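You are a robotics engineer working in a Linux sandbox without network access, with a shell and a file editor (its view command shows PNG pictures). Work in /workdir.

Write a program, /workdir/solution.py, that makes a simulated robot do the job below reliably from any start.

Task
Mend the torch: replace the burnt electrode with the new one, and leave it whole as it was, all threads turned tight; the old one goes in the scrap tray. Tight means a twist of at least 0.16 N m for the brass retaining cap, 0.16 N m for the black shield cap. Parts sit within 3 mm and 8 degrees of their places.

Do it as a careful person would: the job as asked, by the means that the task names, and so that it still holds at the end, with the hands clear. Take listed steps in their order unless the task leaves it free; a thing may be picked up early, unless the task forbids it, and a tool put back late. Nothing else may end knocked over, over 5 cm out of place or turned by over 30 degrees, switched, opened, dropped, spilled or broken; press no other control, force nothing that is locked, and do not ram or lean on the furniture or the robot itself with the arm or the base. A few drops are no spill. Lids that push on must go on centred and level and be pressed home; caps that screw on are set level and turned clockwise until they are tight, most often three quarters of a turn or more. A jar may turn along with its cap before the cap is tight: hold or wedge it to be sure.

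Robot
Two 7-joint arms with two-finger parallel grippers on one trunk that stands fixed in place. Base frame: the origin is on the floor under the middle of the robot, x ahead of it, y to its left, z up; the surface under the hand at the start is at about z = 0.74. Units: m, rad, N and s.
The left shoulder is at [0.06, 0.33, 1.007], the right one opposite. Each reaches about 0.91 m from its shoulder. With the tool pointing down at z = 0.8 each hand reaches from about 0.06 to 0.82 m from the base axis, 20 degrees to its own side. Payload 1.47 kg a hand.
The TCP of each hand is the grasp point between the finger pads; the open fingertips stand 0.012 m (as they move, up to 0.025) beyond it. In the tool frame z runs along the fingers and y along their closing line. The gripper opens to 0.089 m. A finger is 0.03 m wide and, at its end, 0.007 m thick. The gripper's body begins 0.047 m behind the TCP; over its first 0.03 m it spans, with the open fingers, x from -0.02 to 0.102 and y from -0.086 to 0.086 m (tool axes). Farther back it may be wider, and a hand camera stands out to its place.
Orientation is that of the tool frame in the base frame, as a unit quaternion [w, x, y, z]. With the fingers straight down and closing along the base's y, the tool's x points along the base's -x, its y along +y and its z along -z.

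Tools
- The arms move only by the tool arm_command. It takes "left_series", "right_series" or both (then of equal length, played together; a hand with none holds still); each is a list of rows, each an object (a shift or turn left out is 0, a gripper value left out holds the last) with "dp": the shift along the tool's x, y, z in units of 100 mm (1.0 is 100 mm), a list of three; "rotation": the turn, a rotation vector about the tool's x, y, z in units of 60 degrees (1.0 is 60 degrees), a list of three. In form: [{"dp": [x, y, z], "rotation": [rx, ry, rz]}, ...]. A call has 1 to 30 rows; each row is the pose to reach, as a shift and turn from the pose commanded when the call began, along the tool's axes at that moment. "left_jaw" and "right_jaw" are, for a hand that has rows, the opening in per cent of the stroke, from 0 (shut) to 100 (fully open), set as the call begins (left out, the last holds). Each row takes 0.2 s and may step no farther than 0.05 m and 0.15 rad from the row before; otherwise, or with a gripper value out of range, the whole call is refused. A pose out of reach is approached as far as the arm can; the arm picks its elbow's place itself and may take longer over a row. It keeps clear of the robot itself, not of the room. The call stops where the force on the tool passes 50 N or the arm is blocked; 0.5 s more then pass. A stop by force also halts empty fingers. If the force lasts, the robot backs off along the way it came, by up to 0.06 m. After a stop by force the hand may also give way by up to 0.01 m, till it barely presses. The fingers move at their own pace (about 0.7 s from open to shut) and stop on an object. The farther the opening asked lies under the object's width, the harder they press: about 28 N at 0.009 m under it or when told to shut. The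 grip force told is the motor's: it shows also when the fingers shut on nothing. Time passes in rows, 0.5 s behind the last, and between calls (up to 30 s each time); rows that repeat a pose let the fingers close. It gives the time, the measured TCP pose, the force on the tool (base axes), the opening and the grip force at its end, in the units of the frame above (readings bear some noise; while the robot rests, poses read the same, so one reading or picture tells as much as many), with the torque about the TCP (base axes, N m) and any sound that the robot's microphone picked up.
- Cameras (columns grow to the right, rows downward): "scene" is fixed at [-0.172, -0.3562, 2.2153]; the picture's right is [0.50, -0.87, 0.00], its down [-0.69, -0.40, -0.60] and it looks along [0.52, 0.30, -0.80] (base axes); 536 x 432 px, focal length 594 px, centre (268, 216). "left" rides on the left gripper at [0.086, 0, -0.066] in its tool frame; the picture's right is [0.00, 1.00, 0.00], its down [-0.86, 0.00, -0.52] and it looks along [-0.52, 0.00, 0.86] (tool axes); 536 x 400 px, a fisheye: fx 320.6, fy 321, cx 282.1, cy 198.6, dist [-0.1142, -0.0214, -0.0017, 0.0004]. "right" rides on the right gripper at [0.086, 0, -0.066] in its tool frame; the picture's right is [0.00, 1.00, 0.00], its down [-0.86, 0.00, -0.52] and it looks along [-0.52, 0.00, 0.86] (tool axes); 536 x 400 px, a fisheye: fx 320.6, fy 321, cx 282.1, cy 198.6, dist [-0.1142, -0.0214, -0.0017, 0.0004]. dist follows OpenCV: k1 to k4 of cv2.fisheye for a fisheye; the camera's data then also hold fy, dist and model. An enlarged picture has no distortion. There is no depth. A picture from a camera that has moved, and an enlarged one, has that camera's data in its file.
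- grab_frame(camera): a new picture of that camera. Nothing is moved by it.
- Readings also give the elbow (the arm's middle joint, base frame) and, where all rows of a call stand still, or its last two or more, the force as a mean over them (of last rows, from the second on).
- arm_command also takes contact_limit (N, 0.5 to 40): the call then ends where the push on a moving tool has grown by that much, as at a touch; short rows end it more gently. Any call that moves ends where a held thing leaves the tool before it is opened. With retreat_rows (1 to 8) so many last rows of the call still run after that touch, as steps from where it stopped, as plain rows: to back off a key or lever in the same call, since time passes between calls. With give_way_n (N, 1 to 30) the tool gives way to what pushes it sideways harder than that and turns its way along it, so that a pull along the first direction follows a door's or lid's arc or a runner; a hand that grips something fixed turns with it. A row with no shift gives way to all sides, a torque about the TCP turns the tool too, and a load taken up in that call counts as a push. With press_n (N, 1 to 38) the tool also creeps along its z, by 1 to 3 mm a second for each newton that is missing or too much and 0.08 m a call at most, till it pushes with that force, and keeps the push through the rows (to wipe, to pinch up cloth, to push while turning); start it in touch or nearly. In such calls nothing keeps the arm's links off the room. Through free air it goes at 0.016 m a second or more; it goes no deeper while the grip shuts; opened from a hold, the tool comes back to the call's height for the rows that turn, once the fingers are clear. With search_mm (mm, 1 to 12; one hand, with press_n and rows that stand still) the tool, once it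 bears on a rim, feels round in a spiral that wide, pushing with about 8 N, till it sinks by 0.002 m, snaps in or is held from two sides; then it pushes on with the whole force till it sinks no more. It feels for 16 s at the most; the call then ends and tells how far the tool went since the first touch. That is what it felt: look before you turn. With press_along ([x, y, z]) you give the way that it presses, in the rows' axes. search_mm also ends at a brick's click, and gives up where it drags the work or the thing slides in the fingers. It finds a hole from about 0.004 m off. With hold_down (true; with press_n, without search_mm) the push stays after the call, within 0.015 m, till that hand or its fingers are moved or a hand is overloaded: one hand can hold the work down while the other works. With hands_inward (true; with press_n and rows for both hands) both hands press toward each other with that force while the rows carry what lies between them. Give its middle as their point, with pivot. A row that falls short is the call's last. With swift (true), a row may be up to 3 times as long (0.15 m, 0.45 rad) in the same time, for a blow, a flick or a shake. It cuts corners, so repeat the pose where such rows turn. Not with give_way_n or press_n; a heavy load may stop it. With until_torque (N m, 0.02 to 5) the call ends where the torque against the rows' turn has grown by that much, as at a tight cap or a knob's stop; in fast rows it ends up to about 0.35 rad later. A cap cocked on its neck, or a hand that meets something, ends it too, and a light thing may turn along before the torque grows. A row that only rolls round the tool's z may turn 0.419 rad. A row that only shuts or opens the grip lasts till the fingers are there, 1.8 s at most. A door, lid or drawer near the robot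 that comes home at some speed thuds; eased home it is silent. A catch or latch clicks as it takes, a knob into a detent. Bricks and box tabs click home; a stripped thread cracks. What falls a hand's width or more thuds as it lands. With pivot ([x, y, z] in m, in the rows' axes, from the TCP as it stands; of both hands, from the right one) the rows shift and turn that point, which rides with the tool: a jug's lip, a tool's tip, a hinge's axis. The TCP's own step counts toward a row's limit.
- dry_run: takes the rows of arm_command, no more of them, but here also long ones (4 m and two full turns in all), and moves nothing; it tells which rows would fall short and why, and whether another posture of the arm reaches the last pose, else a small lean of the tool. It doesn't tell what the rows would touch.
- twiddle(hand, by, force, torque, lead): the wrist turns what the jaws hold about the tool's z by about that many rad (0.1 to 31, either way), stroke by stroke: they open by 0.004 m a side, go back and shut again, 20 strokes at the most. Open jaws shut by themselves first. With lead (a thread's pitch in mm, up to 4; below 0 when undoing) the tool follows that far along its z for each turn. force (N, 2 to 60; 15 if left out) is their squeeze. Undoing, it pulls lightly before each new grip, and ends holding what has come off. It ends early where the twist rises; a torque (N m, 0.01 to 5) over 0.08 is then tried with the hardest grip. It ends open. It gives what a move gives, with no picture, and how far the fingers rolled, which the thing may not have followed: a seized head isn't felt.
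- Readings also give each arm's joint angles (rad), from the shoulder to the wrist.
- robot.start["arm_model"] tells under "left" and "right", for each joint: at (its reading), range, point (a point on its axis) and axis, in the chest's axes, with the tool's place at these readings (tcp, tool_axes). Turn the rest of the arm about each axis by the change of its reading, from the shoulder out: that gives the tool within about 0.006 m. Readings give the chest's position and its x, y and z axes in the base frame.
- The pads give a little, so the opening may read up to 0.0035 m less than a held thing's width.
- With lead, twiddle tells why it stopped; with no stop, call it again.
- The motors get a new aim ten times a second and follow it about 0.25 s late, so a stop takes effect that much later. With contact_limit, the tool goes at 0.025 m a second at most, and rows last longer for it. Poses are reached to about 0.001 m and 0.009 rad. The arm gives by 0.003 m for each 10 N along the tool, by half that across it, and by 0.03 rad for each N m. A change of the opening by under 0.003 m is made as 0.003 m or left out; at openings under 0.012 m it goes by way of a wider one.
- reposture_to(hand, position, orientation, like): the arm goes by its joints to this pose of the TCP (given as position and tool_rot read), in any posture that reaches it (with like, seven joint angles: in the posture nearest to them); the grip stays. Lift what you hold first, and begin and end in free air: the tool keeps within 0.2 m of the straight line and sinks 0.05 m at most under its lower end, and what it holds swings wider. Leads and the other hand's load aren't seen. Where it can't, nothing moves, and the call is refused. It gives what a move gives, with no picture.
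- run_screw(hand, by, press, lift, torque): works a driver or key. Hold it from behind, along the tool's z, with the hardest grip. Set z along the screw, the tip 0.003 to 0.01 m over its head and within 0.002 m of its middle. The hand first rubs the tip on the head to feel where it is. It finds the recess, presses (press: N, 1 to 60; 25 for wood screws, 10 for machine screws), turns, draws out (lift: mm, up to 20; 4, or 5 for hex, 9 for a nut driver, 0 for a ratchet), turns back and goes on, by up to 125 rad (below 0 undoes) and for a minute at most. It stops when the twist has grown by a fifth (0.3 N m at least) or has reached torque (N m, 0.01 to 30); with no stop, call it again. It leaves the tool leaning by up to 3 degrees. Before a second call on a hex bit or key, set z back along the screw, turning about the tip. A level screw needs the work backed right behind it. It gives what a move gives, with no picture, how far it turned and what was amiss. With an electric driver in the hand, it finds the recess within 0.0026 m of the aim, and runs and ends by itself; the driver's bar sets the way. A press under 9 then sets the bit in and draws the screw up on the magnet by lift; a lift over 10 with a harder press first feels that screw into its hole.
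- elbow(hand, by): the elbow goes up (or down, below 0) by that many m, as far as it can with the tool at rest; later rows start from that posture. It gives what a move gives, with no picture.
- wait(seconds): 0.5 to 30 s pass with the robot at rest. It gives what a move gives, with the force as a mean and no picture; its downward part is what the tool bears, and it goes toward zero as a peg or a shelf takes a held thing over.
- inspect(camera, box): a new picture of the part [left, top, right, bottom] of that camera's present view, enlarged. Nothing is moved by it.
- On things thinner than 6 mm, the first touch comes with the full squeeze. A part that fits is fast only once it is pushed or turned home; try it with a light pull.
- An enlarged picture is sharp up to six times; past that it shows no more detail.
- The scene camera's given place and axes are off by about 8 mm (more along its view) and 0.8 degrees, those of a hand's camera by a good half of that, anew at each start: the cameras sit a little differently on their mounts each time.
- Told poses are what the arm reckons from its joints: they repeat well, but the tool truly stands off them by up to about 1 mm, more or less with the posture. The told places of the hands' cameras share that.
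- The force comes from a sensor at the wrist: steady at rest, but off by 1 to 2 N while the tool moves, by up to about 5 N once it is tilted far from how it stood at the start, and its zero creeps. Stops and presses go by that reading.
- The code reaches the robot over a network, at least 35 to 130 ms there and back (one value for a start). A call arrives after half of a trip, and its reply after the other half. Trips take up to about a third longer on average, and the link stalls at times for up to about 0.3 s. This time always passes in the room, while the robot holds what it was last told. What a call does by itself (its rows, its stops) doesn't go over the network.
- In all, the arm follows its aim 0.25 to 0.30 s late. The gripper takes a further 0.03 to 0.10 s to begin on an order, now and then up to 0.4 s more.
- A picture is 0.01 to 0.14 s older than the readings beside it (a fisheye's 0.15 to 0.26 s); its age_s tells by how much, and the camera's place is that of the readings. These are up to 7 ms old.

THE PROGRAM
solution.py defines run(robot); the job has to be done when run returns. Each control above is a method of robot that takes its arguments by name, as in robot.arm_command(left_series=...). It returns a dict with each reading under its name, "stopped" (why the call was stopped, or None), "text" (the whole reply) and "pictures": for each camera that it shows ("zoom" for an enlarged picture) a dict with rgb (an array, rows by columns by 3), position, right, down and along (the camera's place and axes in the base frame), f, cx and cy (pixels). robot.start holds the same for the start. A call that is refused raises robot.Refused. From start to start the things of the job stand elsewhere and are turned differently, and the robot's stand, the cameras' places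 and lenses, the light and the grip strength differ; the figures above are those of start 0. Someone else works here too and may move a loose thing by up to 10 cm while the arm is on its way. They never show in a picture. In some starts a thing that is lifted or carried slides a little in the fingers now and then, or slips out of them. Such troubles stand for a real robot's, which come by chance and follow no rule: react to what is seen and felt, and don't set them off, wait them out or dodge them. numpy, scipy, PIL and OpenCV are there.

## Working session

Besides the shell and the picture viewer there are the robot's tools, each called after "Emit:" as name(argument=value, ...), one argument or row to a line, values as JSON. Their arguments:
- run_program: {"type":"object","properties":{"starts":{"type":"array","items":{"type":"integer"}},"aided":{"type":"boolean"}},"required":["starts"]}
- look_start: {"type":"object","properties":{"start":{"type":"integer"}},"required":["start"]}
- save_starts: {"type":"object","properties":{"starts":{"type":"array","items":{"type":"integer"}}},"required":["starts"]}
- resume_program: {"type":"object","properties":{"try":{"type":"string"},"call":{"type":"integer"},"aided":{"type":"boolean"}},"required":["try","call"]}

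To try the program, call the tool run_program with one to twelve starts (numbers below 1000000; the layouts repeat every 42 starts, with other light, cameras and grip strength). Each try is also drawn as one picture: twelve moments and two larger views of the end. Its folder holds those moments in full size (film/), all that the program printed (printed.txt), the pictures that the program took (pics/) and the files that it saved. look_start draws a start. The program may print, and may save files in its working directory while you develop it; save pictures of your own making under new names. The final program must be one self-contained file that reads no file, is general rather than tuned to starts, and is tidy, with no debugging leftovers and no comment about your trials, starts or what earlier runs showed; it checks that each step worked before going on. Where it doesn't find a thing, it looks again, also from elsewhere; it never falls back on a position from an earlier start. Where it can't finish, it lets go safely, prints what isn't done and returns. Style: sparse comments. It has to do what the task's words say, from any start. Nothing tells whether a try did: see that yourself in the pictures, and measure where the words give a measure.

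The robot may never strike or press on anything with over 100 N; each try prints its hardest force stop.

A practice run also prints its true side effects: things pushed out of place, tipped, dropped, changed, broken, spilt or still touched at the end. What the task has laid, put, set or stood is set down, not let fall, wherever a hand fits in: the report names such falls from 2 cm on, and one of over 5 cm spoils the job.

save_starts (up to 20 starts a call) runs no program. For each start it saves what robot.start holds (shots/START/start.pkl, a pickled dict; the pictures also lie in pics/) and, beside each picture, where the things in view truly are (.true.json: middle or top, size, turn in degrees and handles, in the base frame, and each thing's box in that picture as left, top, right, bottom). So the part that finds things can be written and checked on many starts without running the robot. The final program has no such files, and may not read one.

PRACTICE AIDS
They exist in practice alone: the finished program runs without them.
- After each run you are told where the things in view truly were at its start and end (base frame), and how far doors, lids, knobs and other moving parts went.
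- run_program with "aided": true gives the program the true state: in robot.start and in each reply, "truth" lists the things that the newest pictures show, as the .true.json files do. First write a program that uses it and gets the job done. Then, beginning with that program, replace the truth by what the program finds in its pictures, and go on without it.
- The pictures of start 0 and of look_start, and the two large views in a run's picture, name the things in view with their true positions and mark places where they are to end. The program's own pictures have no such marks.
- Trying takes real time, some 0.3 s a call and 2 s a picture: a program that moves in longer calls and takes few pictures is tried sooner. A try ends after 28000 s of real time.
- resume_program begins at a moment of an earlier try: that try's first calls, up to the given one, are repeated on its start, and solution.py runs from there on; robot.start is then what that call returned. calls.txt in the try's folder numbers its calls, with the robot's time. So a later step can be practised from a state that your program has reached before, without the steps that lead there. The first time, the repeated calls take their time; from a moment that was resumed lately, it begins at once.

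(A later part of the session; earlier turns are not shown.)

Emit:
run_program(
  starts=[300,301,302,303,304,305,306,307,308,309,310,311],
)

```text
start 300: the program ran to its end; ended at 590 s after 339 calls; force stops 0; side effects: none; picture: runs/040_start300/film.png
truly, at the start (base frame, m): new electrode middle [0.791, 0.014, 0.758], turned 175.0 degrees; torch shield middle [0.65, 0.16, 0.85], turned -90.0 degrees; black shield cap middle [0.65, 0.16, 0.82], turned -90.0 degrees; plasma scrap top [0.591, 0.027, 0.744], turned -122.0 degrees; blue wire guide middle [0.605, -0.174, 0.755], turned -90.0 degrees; drive roll middle [0.61, -0.088, 0.747], turned -90.0 degrees; scrap tray middle [0.591, 0.027, 0.752], turned -122.0 degrees
truly, at the end (base frame, m): new electrode middle [0.65, 0.16, 0.832], turned -165.0 degrees; copper nozzle middle [0.65, 0.16, 0.837], turned -91.0 degrees; torch shield middle [0.65, 0.16, 0.85], turned -91.0 degrees; brass retaining cap middle [0.65, 0.16, 0.819], turned 106.0 degrees; black shield cap middle [0.65, 0.16, 0.82], turned 109.0 degrees; burnt electrode middle [0.589, 0.032, 0.762], turned -45.0 degrees; plasma scrap top [0.591, 0.027, 0.744], turned -122.0 degrees; scrap tray middle [0.591, 0.027, 0.752], turned -122.0 degrees; drive roll middle [0.61, -0.088, 0.747], turned -90.0 degrees; drive roll middle [0.69, -0.088, 0.747], turned -90.0 degrees; blue wire guide middle [0.605, -0.174, 0.755], turned -90.0 degrees; pressure arm middle [0.618, -0.582, 0.752], turned -90.0 degrees; black roll knob middle [0.785, -0.09, 0.749], turned -90.0 degrees; white wire guide middle [0.665, -0.17, 0.755], turned -90.0 degrees
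Looking for it again: the shield slipped out of the fingers.
The brass retaining cap is turned to 0.29 N m.
The black shield cap is turned to 0.27 N m.
The torch is mended.

start 301: the program ran to its end; ended at 565 s after 333 calls; force stops 0; side effects: none; picture: runs/040_start301/film.png
truly, at the start (base frame, m): new electrode middle [0.841, 0.157, 0.758], turned -135.0 degrees; torch shield middle [0.7, 0.26, 0.85], turned -90.0 degrees; black shield cap middle [0.7, 0.26, 0.82], turned -90.0 degrees; plasma scrap top [0.597, 0.119, 0.744], turned -81.0 degrees; blue wire guide middle [0.655, -0.074, 0.755], turned -90.0 degrees; scrap tray middle [0.597, 0.119, 0.752], turned -81.0 degrees; drive roll middle [0.66, 0.012, 0.747], turned -90.0 degrees; white wire guide middle [0.715, -0.07, 0.755], turned -90.0 degrees; drive roll middle [0.74, 0.012, 0.747], turned -90.0 degrees; brass wire guide middle [0.775, -0.072, 0.755], turned -90.0 degrees; black roll knob middle [0.835, 0.01, 0.749], turned -90.0 degrees; black roll knob middle [0.835, -0.06, 0.749], turned -90.0 degrees
truly, at the end (base frame, m): new electrode middle [0.7, 0.26, 0.832], turned -95.0 degrees; copper nozzle middle [0.7, 0.26, 0.837], turned -90.0 degrees; torch shield middle [0.7, 0.26, 0.85], turned -88.0 degrees; black shield cap middle [0.7, 0.26, 0.82], turned 109.0 degrees; burnt electrode middle [0.597, 0.116, 0.762], turned -90.0 degrees; plasma scrap top [0.597, 0.119, 0.744], turned -81.0 degrees; scrap tray middle [0.597, 0.119, 0.752], turned -81.0 degrees; drive roll middle [0.66, 0.012, 0.747], turned -90.0 degrees; drive roll middle [0.74, 0.012, 0.747], turned -90.0 degrees; blue wire guide middle [0.655, -0.074, 0.755], turned -90.0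 degrees; pressure arm middle [0.668, -0.482, 0.752], turned -90.0 degrees; white wire guide middle [0.715, -0.07, 0.755], turned -90.0 degrees; brass wire guide middle [0.775, -0.072, 0.755], turned -90.0 degrees; pressure arm middle [0.763, -0.482, 0.752], turned -90.0 degrees; black roll knob middle [0.835, 0.01, 0.749], turned -90.0 degrees
The brass retaining cap is turned to 0.28 N m.
The black shield cap is turned to 0.28 N m.
The torch is mended.

start 302: the program ran to its end; ended at 575 s after 337 calls; force stops 0; side effects: none; picture: runs/040_start302/film.png
truly, at the start (base frame, m): new electrode middle [0.694, -0.059, 0.758], turned -88.0 degrees; torch shield middle [0.6, 0.21, 0.85], turned -90.0 degrees; black shield cap middle [0.6, 0.21, 0.82], turned -90.0 degrees; plasma scrap top [0.714, 0.224, 0.744], turned -88.0 degrees; drive roll middle [0.56, -0.038, 0.747], turned -90.0 degrees; blue wire guide middle [0.555, -0.124, 0.755], turned -90.0 degrees; white wire guide middle [0.615, -0.12, 0.755], turned -90.0 degrees; drive roll middle [0.64, -0.038, 0.747], turned -90.0 degrees; brass wire guide middle [0.675, -0.122, 0.755], turned -90.0 degrees
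truly, at the end (base frame, m): copper nozzle middle [0.6, 0.21, 0.837], turned -91.0 degrees; torch shield middle [0.6, 0.21, 0.85], turned -91.0 degrees; brass retaining cap middle [0.6, 0.21, 0.819], turned 107.0 degrees; black shield cap middle [0.6, 0.21, 0.82], turned 106.0 degrees; burnt electrode middle [0.712, 0.221, 0.762], turned -106.0 degrees; plasma scrap top [0.714, 0.224, 0.744], turned -88.0 degrees; scrap tray middle [0.714, 0.224, 0.752], turned -88.0 degrees; drive roll middle [0.56, -0.038, 0.747], turned -90.0 degrees; drive roll middle [0.64, -0.038, 0.747], turned -90.0 degrees; black roll knob middle [0.735, -0.04, 0.749], turned -90.0 degrees; white wire guide middle [0.615, -0.12, 0.755], turned -90.0 degrees; pressure arm middle [0.568, -0.532, 0.752], turned -90.0 degrees; leaflet middle [0.904, 0.2, 0.873], turned -85.0 degrees; brass wire guide middle [0.675, -0.122, 0.755], turned -90.0 degrees; black roll knob middle [0.735, -0.11, 0.749], turned -90.0 degrees; pressure arm middle [0.663, -0.532, 0.752], turned -90.0 degrees
Looking for it again: the shield slipped out of the fingers.
The brass retaining cap is turned to 0.31 N m.
The black shield cap is turned to 0.31 N m.
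The torch is mended.

start 303: the program ran to its end; ended at 516 s after 307 calls; force stops 0; side effects: none; picture: runs/040_start303/film.png
truly, at the start (base frame, m): new electrode middle [0.709, 0.139, 0.758], turned 120.0 degrees; torch shield middle [0.7, 0.21, 0.85], turned -90.0 degrees; black shield cap middle [0.7, 0.21, 0.82], turned -90.0 degrees; plasma scrap top [0.581, 0.171, 0.744], turned -85.0 degrees; blue wire guide middle [0.655, -0.124, 0.755], turned -90.0 degrees; drive roll middle [0.66, -0.038, 0.747], turned -90.0 degrees; white wire guide middle [0.715, -0.12, 0.755], turned -90.0 degrees; scrap tray middle [0.581, 0.171, 0.752], turned -85.0 degrees; drive roll middle [0.74, -0.038, 0.747], turned -90.0 degrees; brass wire guide middle [0.775, -0.123, 0.755], turned -90.0 degrees
truly, at the end (base frame, m): new electrode middle [0.7, 0.21, 0.832], turned 120.0 degrees; copper nozzle middle [0.7, 0.21, 0.837], turned -90.0 degrees; torch shield middle [0.7, 0.21, 0.85], turned -90.0 degrees; brass retaining cap middle [0.7, 0.21, 0.819], turned 106.0 degrees; black shield cap middle [0.7, 0.21, 0.82], turned 106.0 degrees; burnt electrode middle [0.584, 0.17, 0.762], turned -90.0 degrees; plasma scrap top [0.581, 0.171, 0.744], turned -85.0 degrees; scrap tray middle [0.581, 0.171, 0.752], turned -85.0 degrees; drive roll middle [0.66, -0.038, 0.747], turned -90.0 degrees; pressure arm middle [0.668, -0.532, 0.752], turned -90.0 degrees; drive roll middle [0.74, -0.038, 0.747], turned -90.0 degrees; blue wire guide middle [0.655, -0.124, 0.755], turned -90.0 degrees; white wire guide middle [0.715, -0.12, 0.755], turned -90.0 degrees; black roll knob middle [0.835, -0.04, 0.749], turned -90.0 degrees; pressure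 arm middle [0.763, -0.532, 0.752], turned -90.0 degrees
The brass retaining cap is turned to 0.29 N m.
The black shield cap is turned to 0.28 N m.
The torch is mended.

start 304: the program ran to its end; ended at 574 s after 334 calls; force stops 0; side effects: none; picture: runs/040_start304/film.png
truly, at the start (base frame, m): new electrode middle [0.739, -0.005, 0.758], turned -32.0 degrees; torch shield middle [0.55, 0.16, 0.85], turned -90.0 degrees; black shield cap middle [0.55, 0.16, 0.82], turned -90.0 degrees; plasma scrap top [0.523, 0.008, 0.744], turned -173.0 degrees; scrap tray middle [0.523, 0.008, 0.752], turned -173.0 degrees; drive roll middle [0.51, -0.088, 0.747], turned -90.0 degrees; blue wire guide middle [0.505, -0.174, 0.755], turned -90.0 degrees; white wire guide middle [0.565, -0.17, 0.755], turned -90.0 degrees
truly, at the end (base frame, m): new electrode middle [0.55, 0.16, 0.832], turned 28.0 degrees; copper nozzle middle [0.551, 0.16, 0.837], turned -90.0 degrees; torch shield middle [0.55, 0.16, 0.85], turned -89.0 degrees; brass retaining cap middle [0.55, 0.16, 0.819], turned 109.0 degrees; black shield cap middle [0.55, 0.16, 0.82], turned 92.0 degrees; burnt electrode middle [0.527, 0.013, 0.762], turned -90.0 degrees; plasma scrap top [0.523, 0.008, 0.744], turned -173.0 degrees; scrap tray middle [0.523, 0.008, 0.752], turned -173.0 degrees; drive roll middle [0.59, -0.088, 0.747], turned -90.0 degrees; leaflet middle [0.867, 0.245, 0.873], turned -86.0 degrees; drive roll middle [0.51, -0.088, 0.747], turned -90.0 degrees; black roll knob middle [0.685, -0.09, 0.749], turned -90.0 degrees; pressure arm middle [0.518, -0.582, 0.752], turned -90.0 degrees; white wire guide middle [0.565, -0.17, 0.755], turned -90.0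 degrees; blue wire guide middle [0.505, -0.174, 0.755], turned -90.0 degrees; brass wire guide middle [0.625, -0.173, 0.755], turned -90.0 degrees
The brass retaining cap is turned to 0.30 N m.
The black shield cap is turned to 0.28 N m.
The torch is mended.

start 305: the program ran to its end; ended at 580 s after 330 calls; force stops 0; side effects: none; picture: runs/040_start305/film.png
truly, at the start (base frame, m): new electrode middle [0.657, 0.143, 0.758], turned 49.0 degrees; torch shield middle [0.55, 0.16, 0.85], turned -90.0 degrees; black shield cap middle [0.55, 0.16, 0.82], turned -90.0 degrees; plasma scrap top [0.457, 0.034, 0.744], turned -107.0 degrees; scrap tray middle [0.457, 0.034, 0.752], turned -107.0 degrees; drive roll middle [0.51, -0.088, 0.747], turned -90.0 degrees; blue wire guide middle [0.505, -0.174, 0.755], turned -90.0 degrees
truly, at the end (base frame, m): copper nozzle middle [0.55, 0.16, 0.837], turned -90.0 degrees; torch shield middle [0.551, 0.16, 0.85], turned -90.0 degrees; brass retaining cap middle [0.55, 0.16, 0.819], turned 108.0 degrees; black shield cap middle [0.55, 0.16, 0.82], turned 121.0 degrees; scrap tray middle [0.457, 0.034, 0.752], turned -107.0 degrees; leaflet middle [0.843, 0.17, 0.873], turned -94.0 degrees; drive roll middle [0.59, -0.088, 0.747], turned -90.0 degrees; black roll knob middle [0.685, -0.09, 0.749], turned -90.0 degrees; pressure arm middle [0.518, -0.582, 0.752], turned -90.0 degrees; white wire guide middle [0.565, -0.17, 0.755], turned -90.0 degrees; blue wire guide middle [0.505, -0.174, 0.755], turned -90.0 degrees; brass wire guide middle [0.625, -0.173, 0.755], turned -90.0 degrees; pressure arm middle [0.613, -0.582, 0.752], turned -90.0 degrees; black roll knob middle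 [0.685, -0.16, 0.749], turned -90.0 degrees
The brass retaining cap is turned to 0.29 N m.
The black shield cap is turned to 0.28 N m.
The torch is mended.

start 306: the program ran to its end; ended at 573 s after 328 calls; force stops 0; side effects: none; picture: runs/040_start306/film.png
truly, at the start (base frame, m): new electrode middle [0.77, 0.198, 0.758], turned -90.0 degrees; torch shield middle [0.65, 0.16, 0.85], turned -90.0 degrees; black shield cap middle [0.65, 0.16, 0.82], turned -90.0 degrees; plasma scrap top [0.601, 0.023, 0.744], turned -96.0 degrees; drive roll middle [0.61, -0.088, 0.747], turned -90.0 degrees; scrap tray middle [0.601, 0.023, 0.752], turned -96.0 degrees; blue wire guide middle [0.605, -0.174, 0.755], turned -90.0 degrees; white wire guide middle [0.665, -0.17, 0.755], turned -90.0 degrees; drive roll middle [0.69, -0.088, 0.747], turned -90.0 degrees
truly, at the end (base frame, m): new electrode middle [0.65, 0.16, 0.832], turned -81.0 degrees; copper nozzle middle [0.65, 0.16, 0.837], turned -90.0 degrees; torch shield middle [0.65, 0.16, 0.85], turned -90.0 degrees; brass retaining cap middle [0.65, 0.16, 0.819], turned 110.0 degrees; black shield cap middle [0.65, 0.16, 0.82], turned 106.0 degrees; burnt electrode middle [0.603, 0.02, 0.762], turned -90.0 degrees; plasma scrap top [0.601, 0.023, 0.744], turned -96.0 degrees; scrap tray middle [0.601, 0.023, 0.752], turned -96.0 degrees; drive roll middle [0.61, -0.088, 0.747], turned -90.0 degrees; pressure arm middle [0.618, -0.582, 0.752], turned -90.0 degrees; drive roll middle [0.69, -0.088, 0.747], turned -90.0 degrees; blue wire guide middle [0.605, -0.174, 0.755], turned -90.0 degrees; black roll knob middle [0.785, -0.09, 0.749], turned -90.0 degrees; white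 wire guide middle [0.665, -0.17, 0.755], turned -90.0 degrees; pressure arm middle [0.713, -0.582, 0.752], turned -90.0 degrees
The brass retaining cap is turned to 0.27 N m.
The black shield cap is turned to 0.29 N m.
The torch is mended.

start 307: the program ran to its end; ended at 536 s after 307 calls; force stops 0; side effects: none; picture: runs/040_start307/film.png
truly, at the start (base frame, m): new electrode middle [0.647, 0.121, 0.758], turned -178.0 degrees; torch shield middle [0.55, 0.16, 0.85], turned -90.0 degrees; black shield cap middle [0.55, 0.16, 0.82], turned -90.0 degrees; plasma scrap top [0.553, 0.018, 0.744], turned -66.0 degrees; drive roll middle [0.51, -0.088, 0.747], turned -90.0 degrees; blue wire guide middle [0.505, -0.174, 0.755], turned -90.0 degrees; white wire guide middle [0.565, -0.17, 0.755], turned -90.0 degrees; scrap tray middle [0.553, 0.018, 0.752], turned -66.0 degrees; drive roll middle [0.59, -0.088, 0.747], turned -90.0 degrees; brass wire guide middle [0.625, -0.173, 0.755], turned -90.0 degrees
truly, at the end (base frame, m): new electrode middle [0.55, 0.16, 0.832], turned -176.0 degrees; copper nozzle middle [0.55, 0.16, 0.837], turned -90.0 degrees; torch shield middle [0.55, 0.16, 0.85], turned -90.0 degrees; brass retaining cap middle [0.55, 0.16, 0.819], turned 107.0 degrees; black shield cap middle [0.55, 0.16, 0.82], turned 109.0 degrees; burnt electrode middle [0.554, 0.02, 0.762], turned -150.0 degrees; plasma scrap top [0.553, 0.018, 0.744], turned -66.0 degrees; scrap tray middle [0.553, 0.018, 0.752], turned -66.0 degrees; pressure arm middle [0.518, -0.582, 0.752], turned -90.0 degrees; leaflet middle [0.854, 0.192, 0.873], turned -91.0 degrees; drive roll middle [0.59, -0.088, 0.747], turned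 -90.0 degrees; drive roll middle [0.51, -0.088, 0.747], turned -90.0 degrees; black roll knob middle [0.685, -0.09, 0.749], turned -90.0 degrees; pressure arm middle [0.613, -0.582, 0.752], turned -90.0 degrees; white wire guide middle [0.565, -0.17, 0.755], turned -90.0 degrees; blue wire guide middle [0.505, -0.174, 0.755], turned -90.0 degrees
The brass retaining cap is turned to 0.29 N m.
The black shield cap is turned to 0.28 N m.
The torch is mended.

start 308: the program ran to its end; ended at 561 s after 313 calls; force stops 0; side effects: none; picture: runs/040_start308/film.png
truly, at the start (base frame, m): new electrode middle [0.555, 0.361, 0.758], turned -99.0 degrees; torch shield middle [0.6, 0.26, 0.85], turned -90.0 degrees; black shield cap middle [0.6, 0.26, 0.82], turned -90.0 degrees; plasma scrap top [0.55, 0.111, 0.744], turned 128.0 degrees; blue wire guide middle [0.555, -0.074, 0.755], turned -90.0 degrees; drive roll middle [0.56, 0.012, 0.747], turned -90.0 degrees; scrap tray middle [0.55, 0.111, 0.752], turned 128.0 degrees
truly, at the end (base frame, m): new electrode middle [0.6, 0.26, 0.832], turned -99.0 degrees; copper nozzle middle [0.6, 0.26, 0.837], turned -89.0 degrees; torch shield middle [0.6, 0.26, 0.85], turned -89.0 degrees; brass retaining cap middle [0.6, 0.26, 0.819], turned 109.0 degrees; black shield cap middle [0.6, 0.26, 0.82], turned 97.0 degrees; burnt electrode middle [0.552, 0.113, 0.762], turned -135.0 degrees; plasma scrap top [0.55, 0.111, 0.744], turned 128.0 degrees; scrap tray middle [0.55, 0.111, 0.752], turned 128.0 degrees; drive roll middle [0.56, 0.012, 0.747], turned -90.0 degrees; drive roll middle [0.64, 0.012, 0.747], turned -90.0 degrees; blue wire guide middle [0.555, -0.074, 0.755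], turned -90.0 degrees; white wire guide middle [0.615, -0.07, 0.755], turned -90.0 degrees; black roll knob middle [0.735, 0.01, 0.749], turned -90.0 degrees; leaflet middle [0.849, 0.259, 0.873], turned -94.0 degrees; brass wire guide middle [0.675, -0.073, 0.755], turned -90.0 degrees; black roll knob middle [0.735, -0.06, 0.749], turned -90.0 degrees
The brass retaining cap is turned to 0.30 N m.
The black shield cap is turned to 0.27 N m.
The torch is mended.

start 309: the program ran to its end; ended at 533 s after 309 calls; force stops 0; side effects: none; picture: runs/040_start309/film.png
truly, at the start (base frame, m): new electrode middle [0.668, 0.053, 0.758], turned -64.0 degrees; torch shield middle [0.55, 0.16, 0.85], turned -90.0 degrees; black shield cap middle [0.55, 0.16, 0.82], turned -90.0 degrees; plasma scrap top [0.684, 0.137, 0.744], turned 29.0 degrees; drive roll middle [0.51, -0.088, 0.747], turned -90.0 degrees; blue wire guide middle [0.505, -0.174, 0.755], turned -90.0 degrees; drive roll middle [0.59, -0.088, 0.747], turned -90.0 degrees; white wire guide middle [0.565, -0.17, 0.755], turned -90.0 degrees; brass wire guide middle [0.625, -0.173, 0.755], turned -90.0 degrees
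truly, at the end (base frame, m): new electrode middle [0.55, 0.16, 0.832], turned -63.0 degrees; copper nozzle middle [0.55, 0.16, 0.837], turned -89.0 degrees; torch shield middle [0.55, 0.16, 0.85], turned -90.0 degrees; brass retaining cap middle [0.55, 0.16, 0.819], turned 108.0 degrees; black shield cap middle [0.55, 0.16, 0.82], turned 105.0 degrees; burnt electrode middle [0.682, 0.136, 0.762], turned -75.0 degrees; plasma scrap top [0.684, 0.137, 0.744], turned 29.0 degrees; scrap tray middle [0.684, 0.137, 0.752], turned 29.0 degrees; pressure arm middle [0.518, -0.582, 0.752], turned -90.0 degrees; drive roll middle [0.59, -0.088, 0.747], turned -90.0 degrees; drive roll middle [0.51, -0.088, 0.747], turned -90.0 degrees; pressure arm middle [0.613, -0.582, 0.752], turned -90.0 degrees; black roll knob middle [0.685, -0.09, 0.749], turned -90.0 degrees; leaflet middle [0.902, 0.08, 0.873], turned -90.0 degrees; white wire guide middle [0.565, -0.17, 0.755], turned -90.0 degrees; blue wire guide middle [0.505, -0.174, 0.755], turned -90.0 degrees
The brass retaining cap is turned to 0.28 N m.
The black shield cap is turned to 0.28 N m.
The torch is mended.

start 310: the program ran to its end; ended at 538 s after 311 calls; force stops 0; side effects: none; picture: runs/040_start310/film.png
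truly, at the start (base frame, m): new electrode middle [0.717, 0.25, 0.758], turned 50.0 degrees; torch shield middle [0.7, 0.16, 0.85], turned -90.0 degrees; black shield cap middle [0.7, 0.16, 0.82], turned -90.0 degrees; plasma scrap top [0.61, 0.01, 0.744], turned -116.0 degrees; scrap tray middle [0.61, 0.01, 0.752], turned -116.0 degrees
truly, at the end (base frame, m): new electrode middle [0.7, 0.16, 0.832], turned 50.0 degrees; copper nozzle middle [0.7, 0.16, 0.837], turned -89.0 degrees; torch shield middle [0.7, 0.16, 0.85], turned -90.0 degrees; brass retaining cap middle [0.7, 0.16, 0.819], turned 107.0 degrees; black shield cap middle [0.7, 0.16, 0.82], turned 105.0 degrees; burnt electrode middle [0.608, 0.012, 0.762], turned -45.0 degrees; plasma scrap top [0.61, 0.01, 0.744], turned -116.0 degrees; scrap tray middle [0.61, 0.01, 0.752], turned -116.0 degrees; drive roll middle [0.66, -0.088, 0.747], turned -90.0 degrees; drive roll middle [0.74, -0.088, 0.747], turned -90.0 degrees; leaflet middle [0.921, 0.235, 0.873], turned -86.0 degrees; blue wire guide middle [0.655, -0.174, 0.755], turned -90.0 degrees
The brass retaining cap is turned to 0.27 N m.
The black shield cap is turned to 0.27 N m.
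The torch is mended.

start 311: the program ran to its end; ended at 517 s after 309 calls; force stops 0; side effects: none; picture: runs/040_start311/film.png
truly, at the start (base frame, m): new electrode middle [0.697, 0.182, 0.758], turned 82.0 degrees; torch shield middle [0.6, 0.16, 0.85], turned -90.0 degrees; black shield cap middle [0.6, 0.16, 0.82], turned -90.0 degrees; plasma scrap top [0.589, 0.01, 0.744], turned -87.0 degrees; drive roll middle [0.56, -0.088, 0.747], turned -90.0 degrees; blue wire guide middle [0.555, -0.174, 0.755], turned -90.0 degrees; scrap tray middle [0.589, 0.01, 0.752], turned -87.0 degrees
truly, at the end (base frame, m): new electrode middle [0.6, 0.16, 0.832], turned 82.0 degrees; copper nozzle middle [0.6, 0.16, 0.837], turned -90.0 degrees; torch shield middle [0.6, 0.16, 0.85], turned -90.0 degrees; brass retaining cap middle [0.6, 0.16, 0.819], turned 108.0 degrees; black shield cap middle [0.6, 0.16, 0.82], turned 108.0 degrees; burnt electrode middle [0.589, 0.011, 0.762], turned -90.0 degrees; plasma scrap top [0.589, 0.01, 0.744], turned -87.0 degrees; scrap tray middle [0.589, 0.01, 0.752], turned -87.0 degrees; drive roll middle [0.56, -0.088, 0.747], turned -90.0 degrees; drive roll middle [0.64, -0.088, 0.747], turned -90.0 degrees; leaflet middle [0.898, 0.219, 0.873], turned -88.0 degrees; pressure arm middle [0.568, -0.582, 0.752], turned -90.0 degrees; black roll knob middle [0.735, -0.09, 0.749], turned -90.0 degrees; blue wire guide middle [0.555, -0.174, 0.755], turned -90.0 degrees; white wire guide middle [0.615, -0.17, 0.755], turned -90.0 degrees; brass wire guide middle [0.675, -0.173, 0.755], turned -90.0 degrees
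The brass retaining cap is turned to 0.27 N m.
The black shield cap is turned to 0.27 N m.
The torch is mended.
```

View /workdir/runs/040_start305/film.png

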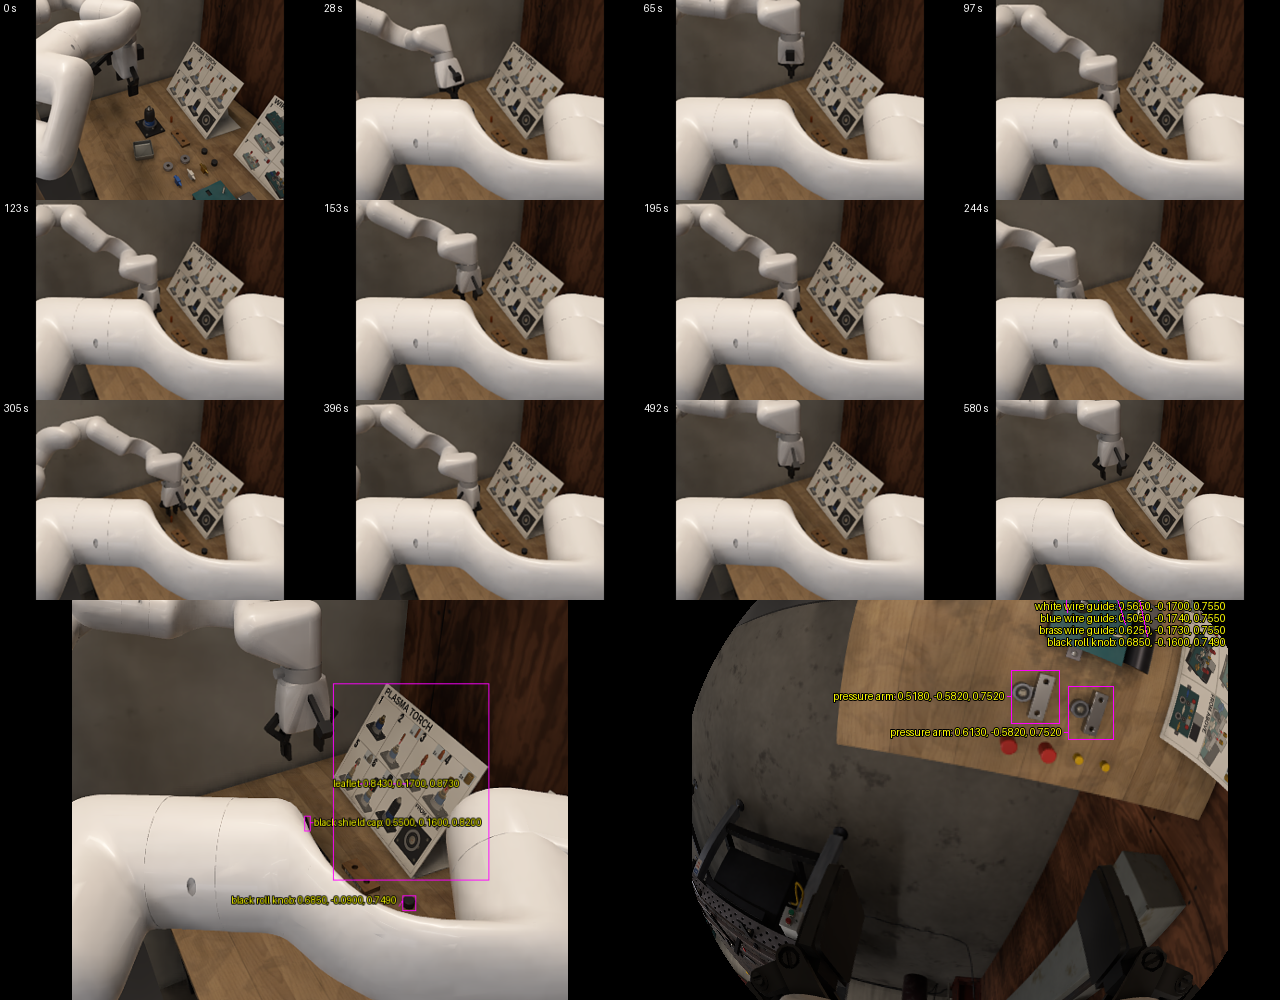

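View /workdir/runs/040_start302/film.png

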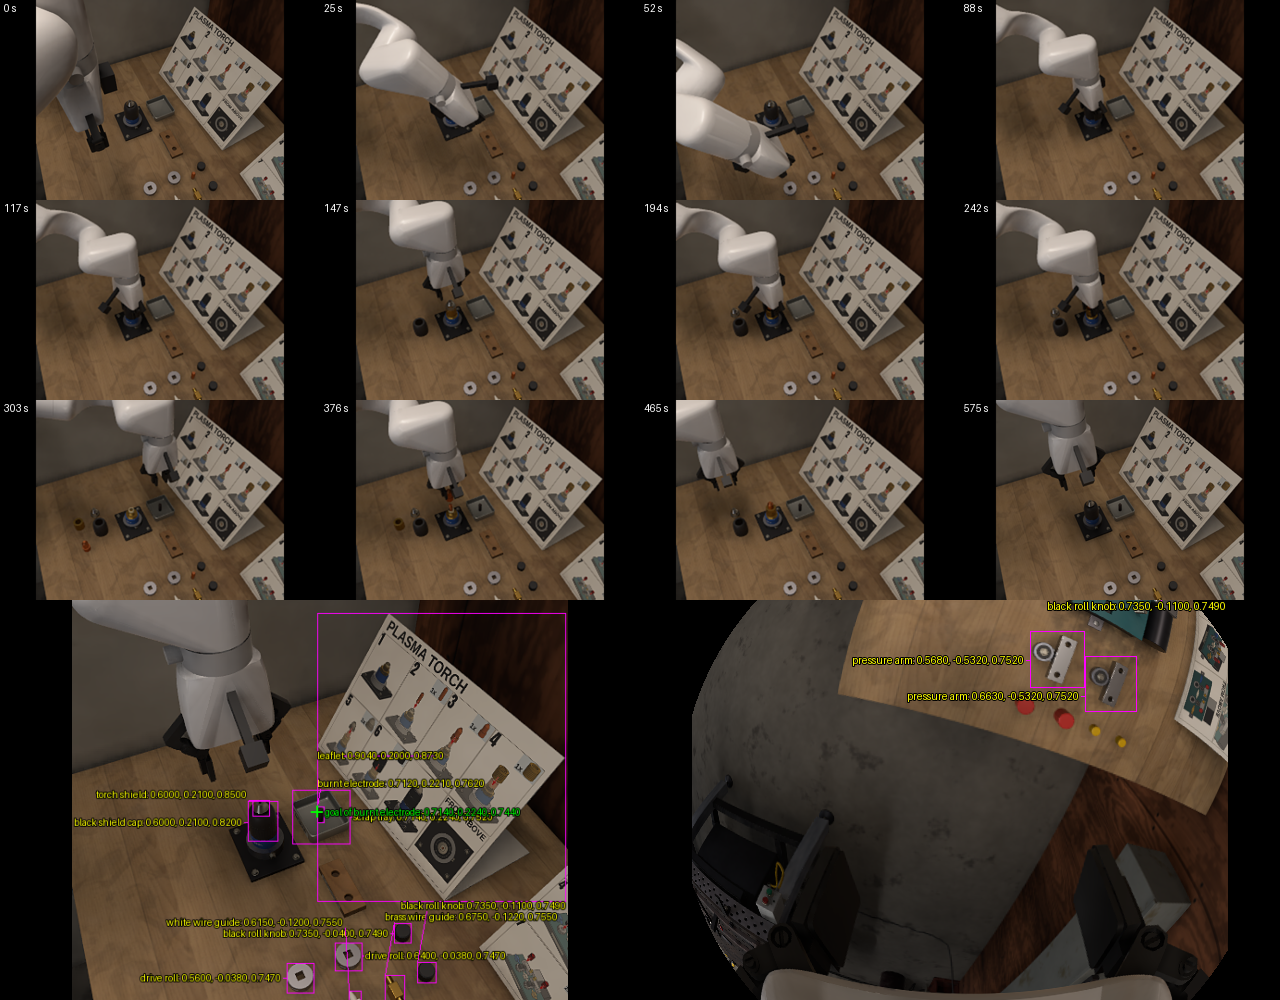

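```bash
cd /workdir; ls runs/040_start305 runs/040_start305/film; ls runs/040_start305/pics | tail -8; cat runs/040_start305/printed.txt; grep -n "left the tool" runs/040_start30[02]/calls.txt | head; tail -3 runs/040_start305/calls.txt | cut -c1-200
```

```text
runs/040_start305:
calls.txt
film
film.png
pics
printed.txt
solution.py

runs/040_start305/film:
00_0s.png
01_28s.png
02_65s.png
03_97s.png
04_123s.png
05_153s.png
06_195s.png
07_244s.png
08_305s.png
09_396s.png
10_492s.png
11_580s.png
326_zoom.json
326_zoom.png
330_zoom.json
330_zoom.png
362_zoom.json
362_zoom.png
373_zoom.json
373_zoom.png
The brass retaining cap is turned to 0.29 N m.
The black shield cap is turned to 0.28 N m.
The torch is mended.
328 577.5 s inspect
329 578.7 s reposture_to
330 580.0 s arm_command
```

```bash
cd /workdir; python - <<'E'
import glob,cv2,numpy as np,os
for s in (305,302):
    fs=sorted(glob.glob(f'runs/040_start{s}/pics/*.png'))
    print(len(fs),[os.path.basename(f)[:-4] for f in fs])
    fs=fs[-30:]
    ims=[]
    for f in fs:
        im=cv2.resize(cv2.imread(f),(240,200),interpolation=cv2.INTER_AREA)
        im=np.clip(im*1.4,0,255).astype(np.uint8)
        cv2.putText(im,os.path.basename(f)[:-4],(3,14),0,0.5,(0,255,255),1); ims.append(im)
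    while len(ims)%6: ims.append(ims[0]*0)
    cv2.imwrite(f'v/chk{s}.png',np.vstack([np.hstack(ims[i:i+6]) for i in range(0,len(ims),6)]))
E
```

```text
65 ['000_left', '000_right', '000_scene', '008_left', '011_left', '013_left', '015_left', '018_left', '020_left', '021_zoom', '025_left', '026_zoom', '028_left', '029_zoom', '033_left', '034_zoom', '037_left', '038_zoom', '040_left', '041_zoom', '048_zoom', '094_left', '100_zoom', '104_zoom', '111_left', '117_zoom', '120_zoom', '161_left', '166_zoom', '169_zoom', '176_left', '182_zoom', '185_zoom', '192_left', '197_zoom', '199_left', '201_zoom', '203_zoom', '208_zoom', '218_zoom', '220_zoom', '222_zoom', '226_zoom', '236_zoom', '238_zoom', '240_zoom', '245_zoom', '277_zoom', '283_zoom', '285_zoom', '287_zoom', '291_zoom', '301_zoom', '303_zoom', '305_zoom', '312_left', '313_zoom', '315_left', '317_left', '318_zoom', '324_zoom', '326_zoom', '330_zoom', '362_zoom', '373_zoom']
64 ['000_left', '000_right', '000_scene', '008_left', '011_left', '013_left', '016_left', '018_left', '021_left', '022_zoom', '026_left', '027_zoom', '029_left', '030_zoom', '034_left', '035_zoom', '038_left', '039_zoom', '041_left', '042_zoom', '047_zoom', '092_left', '098_zoom', '102_zoom', '110_zoom', '112_zoom', '119_left', '125_zoom', '129_zoom', '169_left', '175_zoom', '178_zoom', '185_left', '190_zoom', '193_zoom', '200_left', '205_zoom', '208_left', '210_zoom', '212_zoom', '216_zoom', '226_zoom', '229_zoom', '232_zoom', '236_zoom', '246_zoom', '248_zoom', '250_zoom', '254_zoom', '264_zoom', '266_zoom', '268_zoom', '272_zoom', '304_zoom', '310_zoom', '313_zoom', '315_zoom', '319_zoom', '328_zoom', '331_zoom', '333_zoom', '337_zoom', '369_zoom', '379_zoom']
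```

```bash
cd /workdir; python - <<'E'
import glob,cv2,numpy as np,os
sel={305:['185_zoom','197_zoom','199_left','201_zoom','208_zoom','218_zoom','226_zoom','236_zoom','245_zoom','277_zoom','291_zoom','373_zoom'],
     302:['193_zoom','205_zoom','208_left','210_zoom','226_zoom','246_zoom']}
ims=[]
for s,l in sel.items():
    for n in l:
        im=cv2.resize(cv2.imread(f'runs/040_start{s}/pics/{n}.png'),(240,220),interpolation=cv2.INTER_AREA)
        im=np.clip(im*1.4,0,255).astype(np.uint8)
        cv2.putText(im,f'{s} {n}',(3,14),0,0.5,(0,255,255),1); ims.append(im)
cv2.imwrite('v/a.png',np.vstack([np.hstack(ims[i:i+6]) for i in range(0,len(ims),6)]))
E
```

```text
(no output)
```

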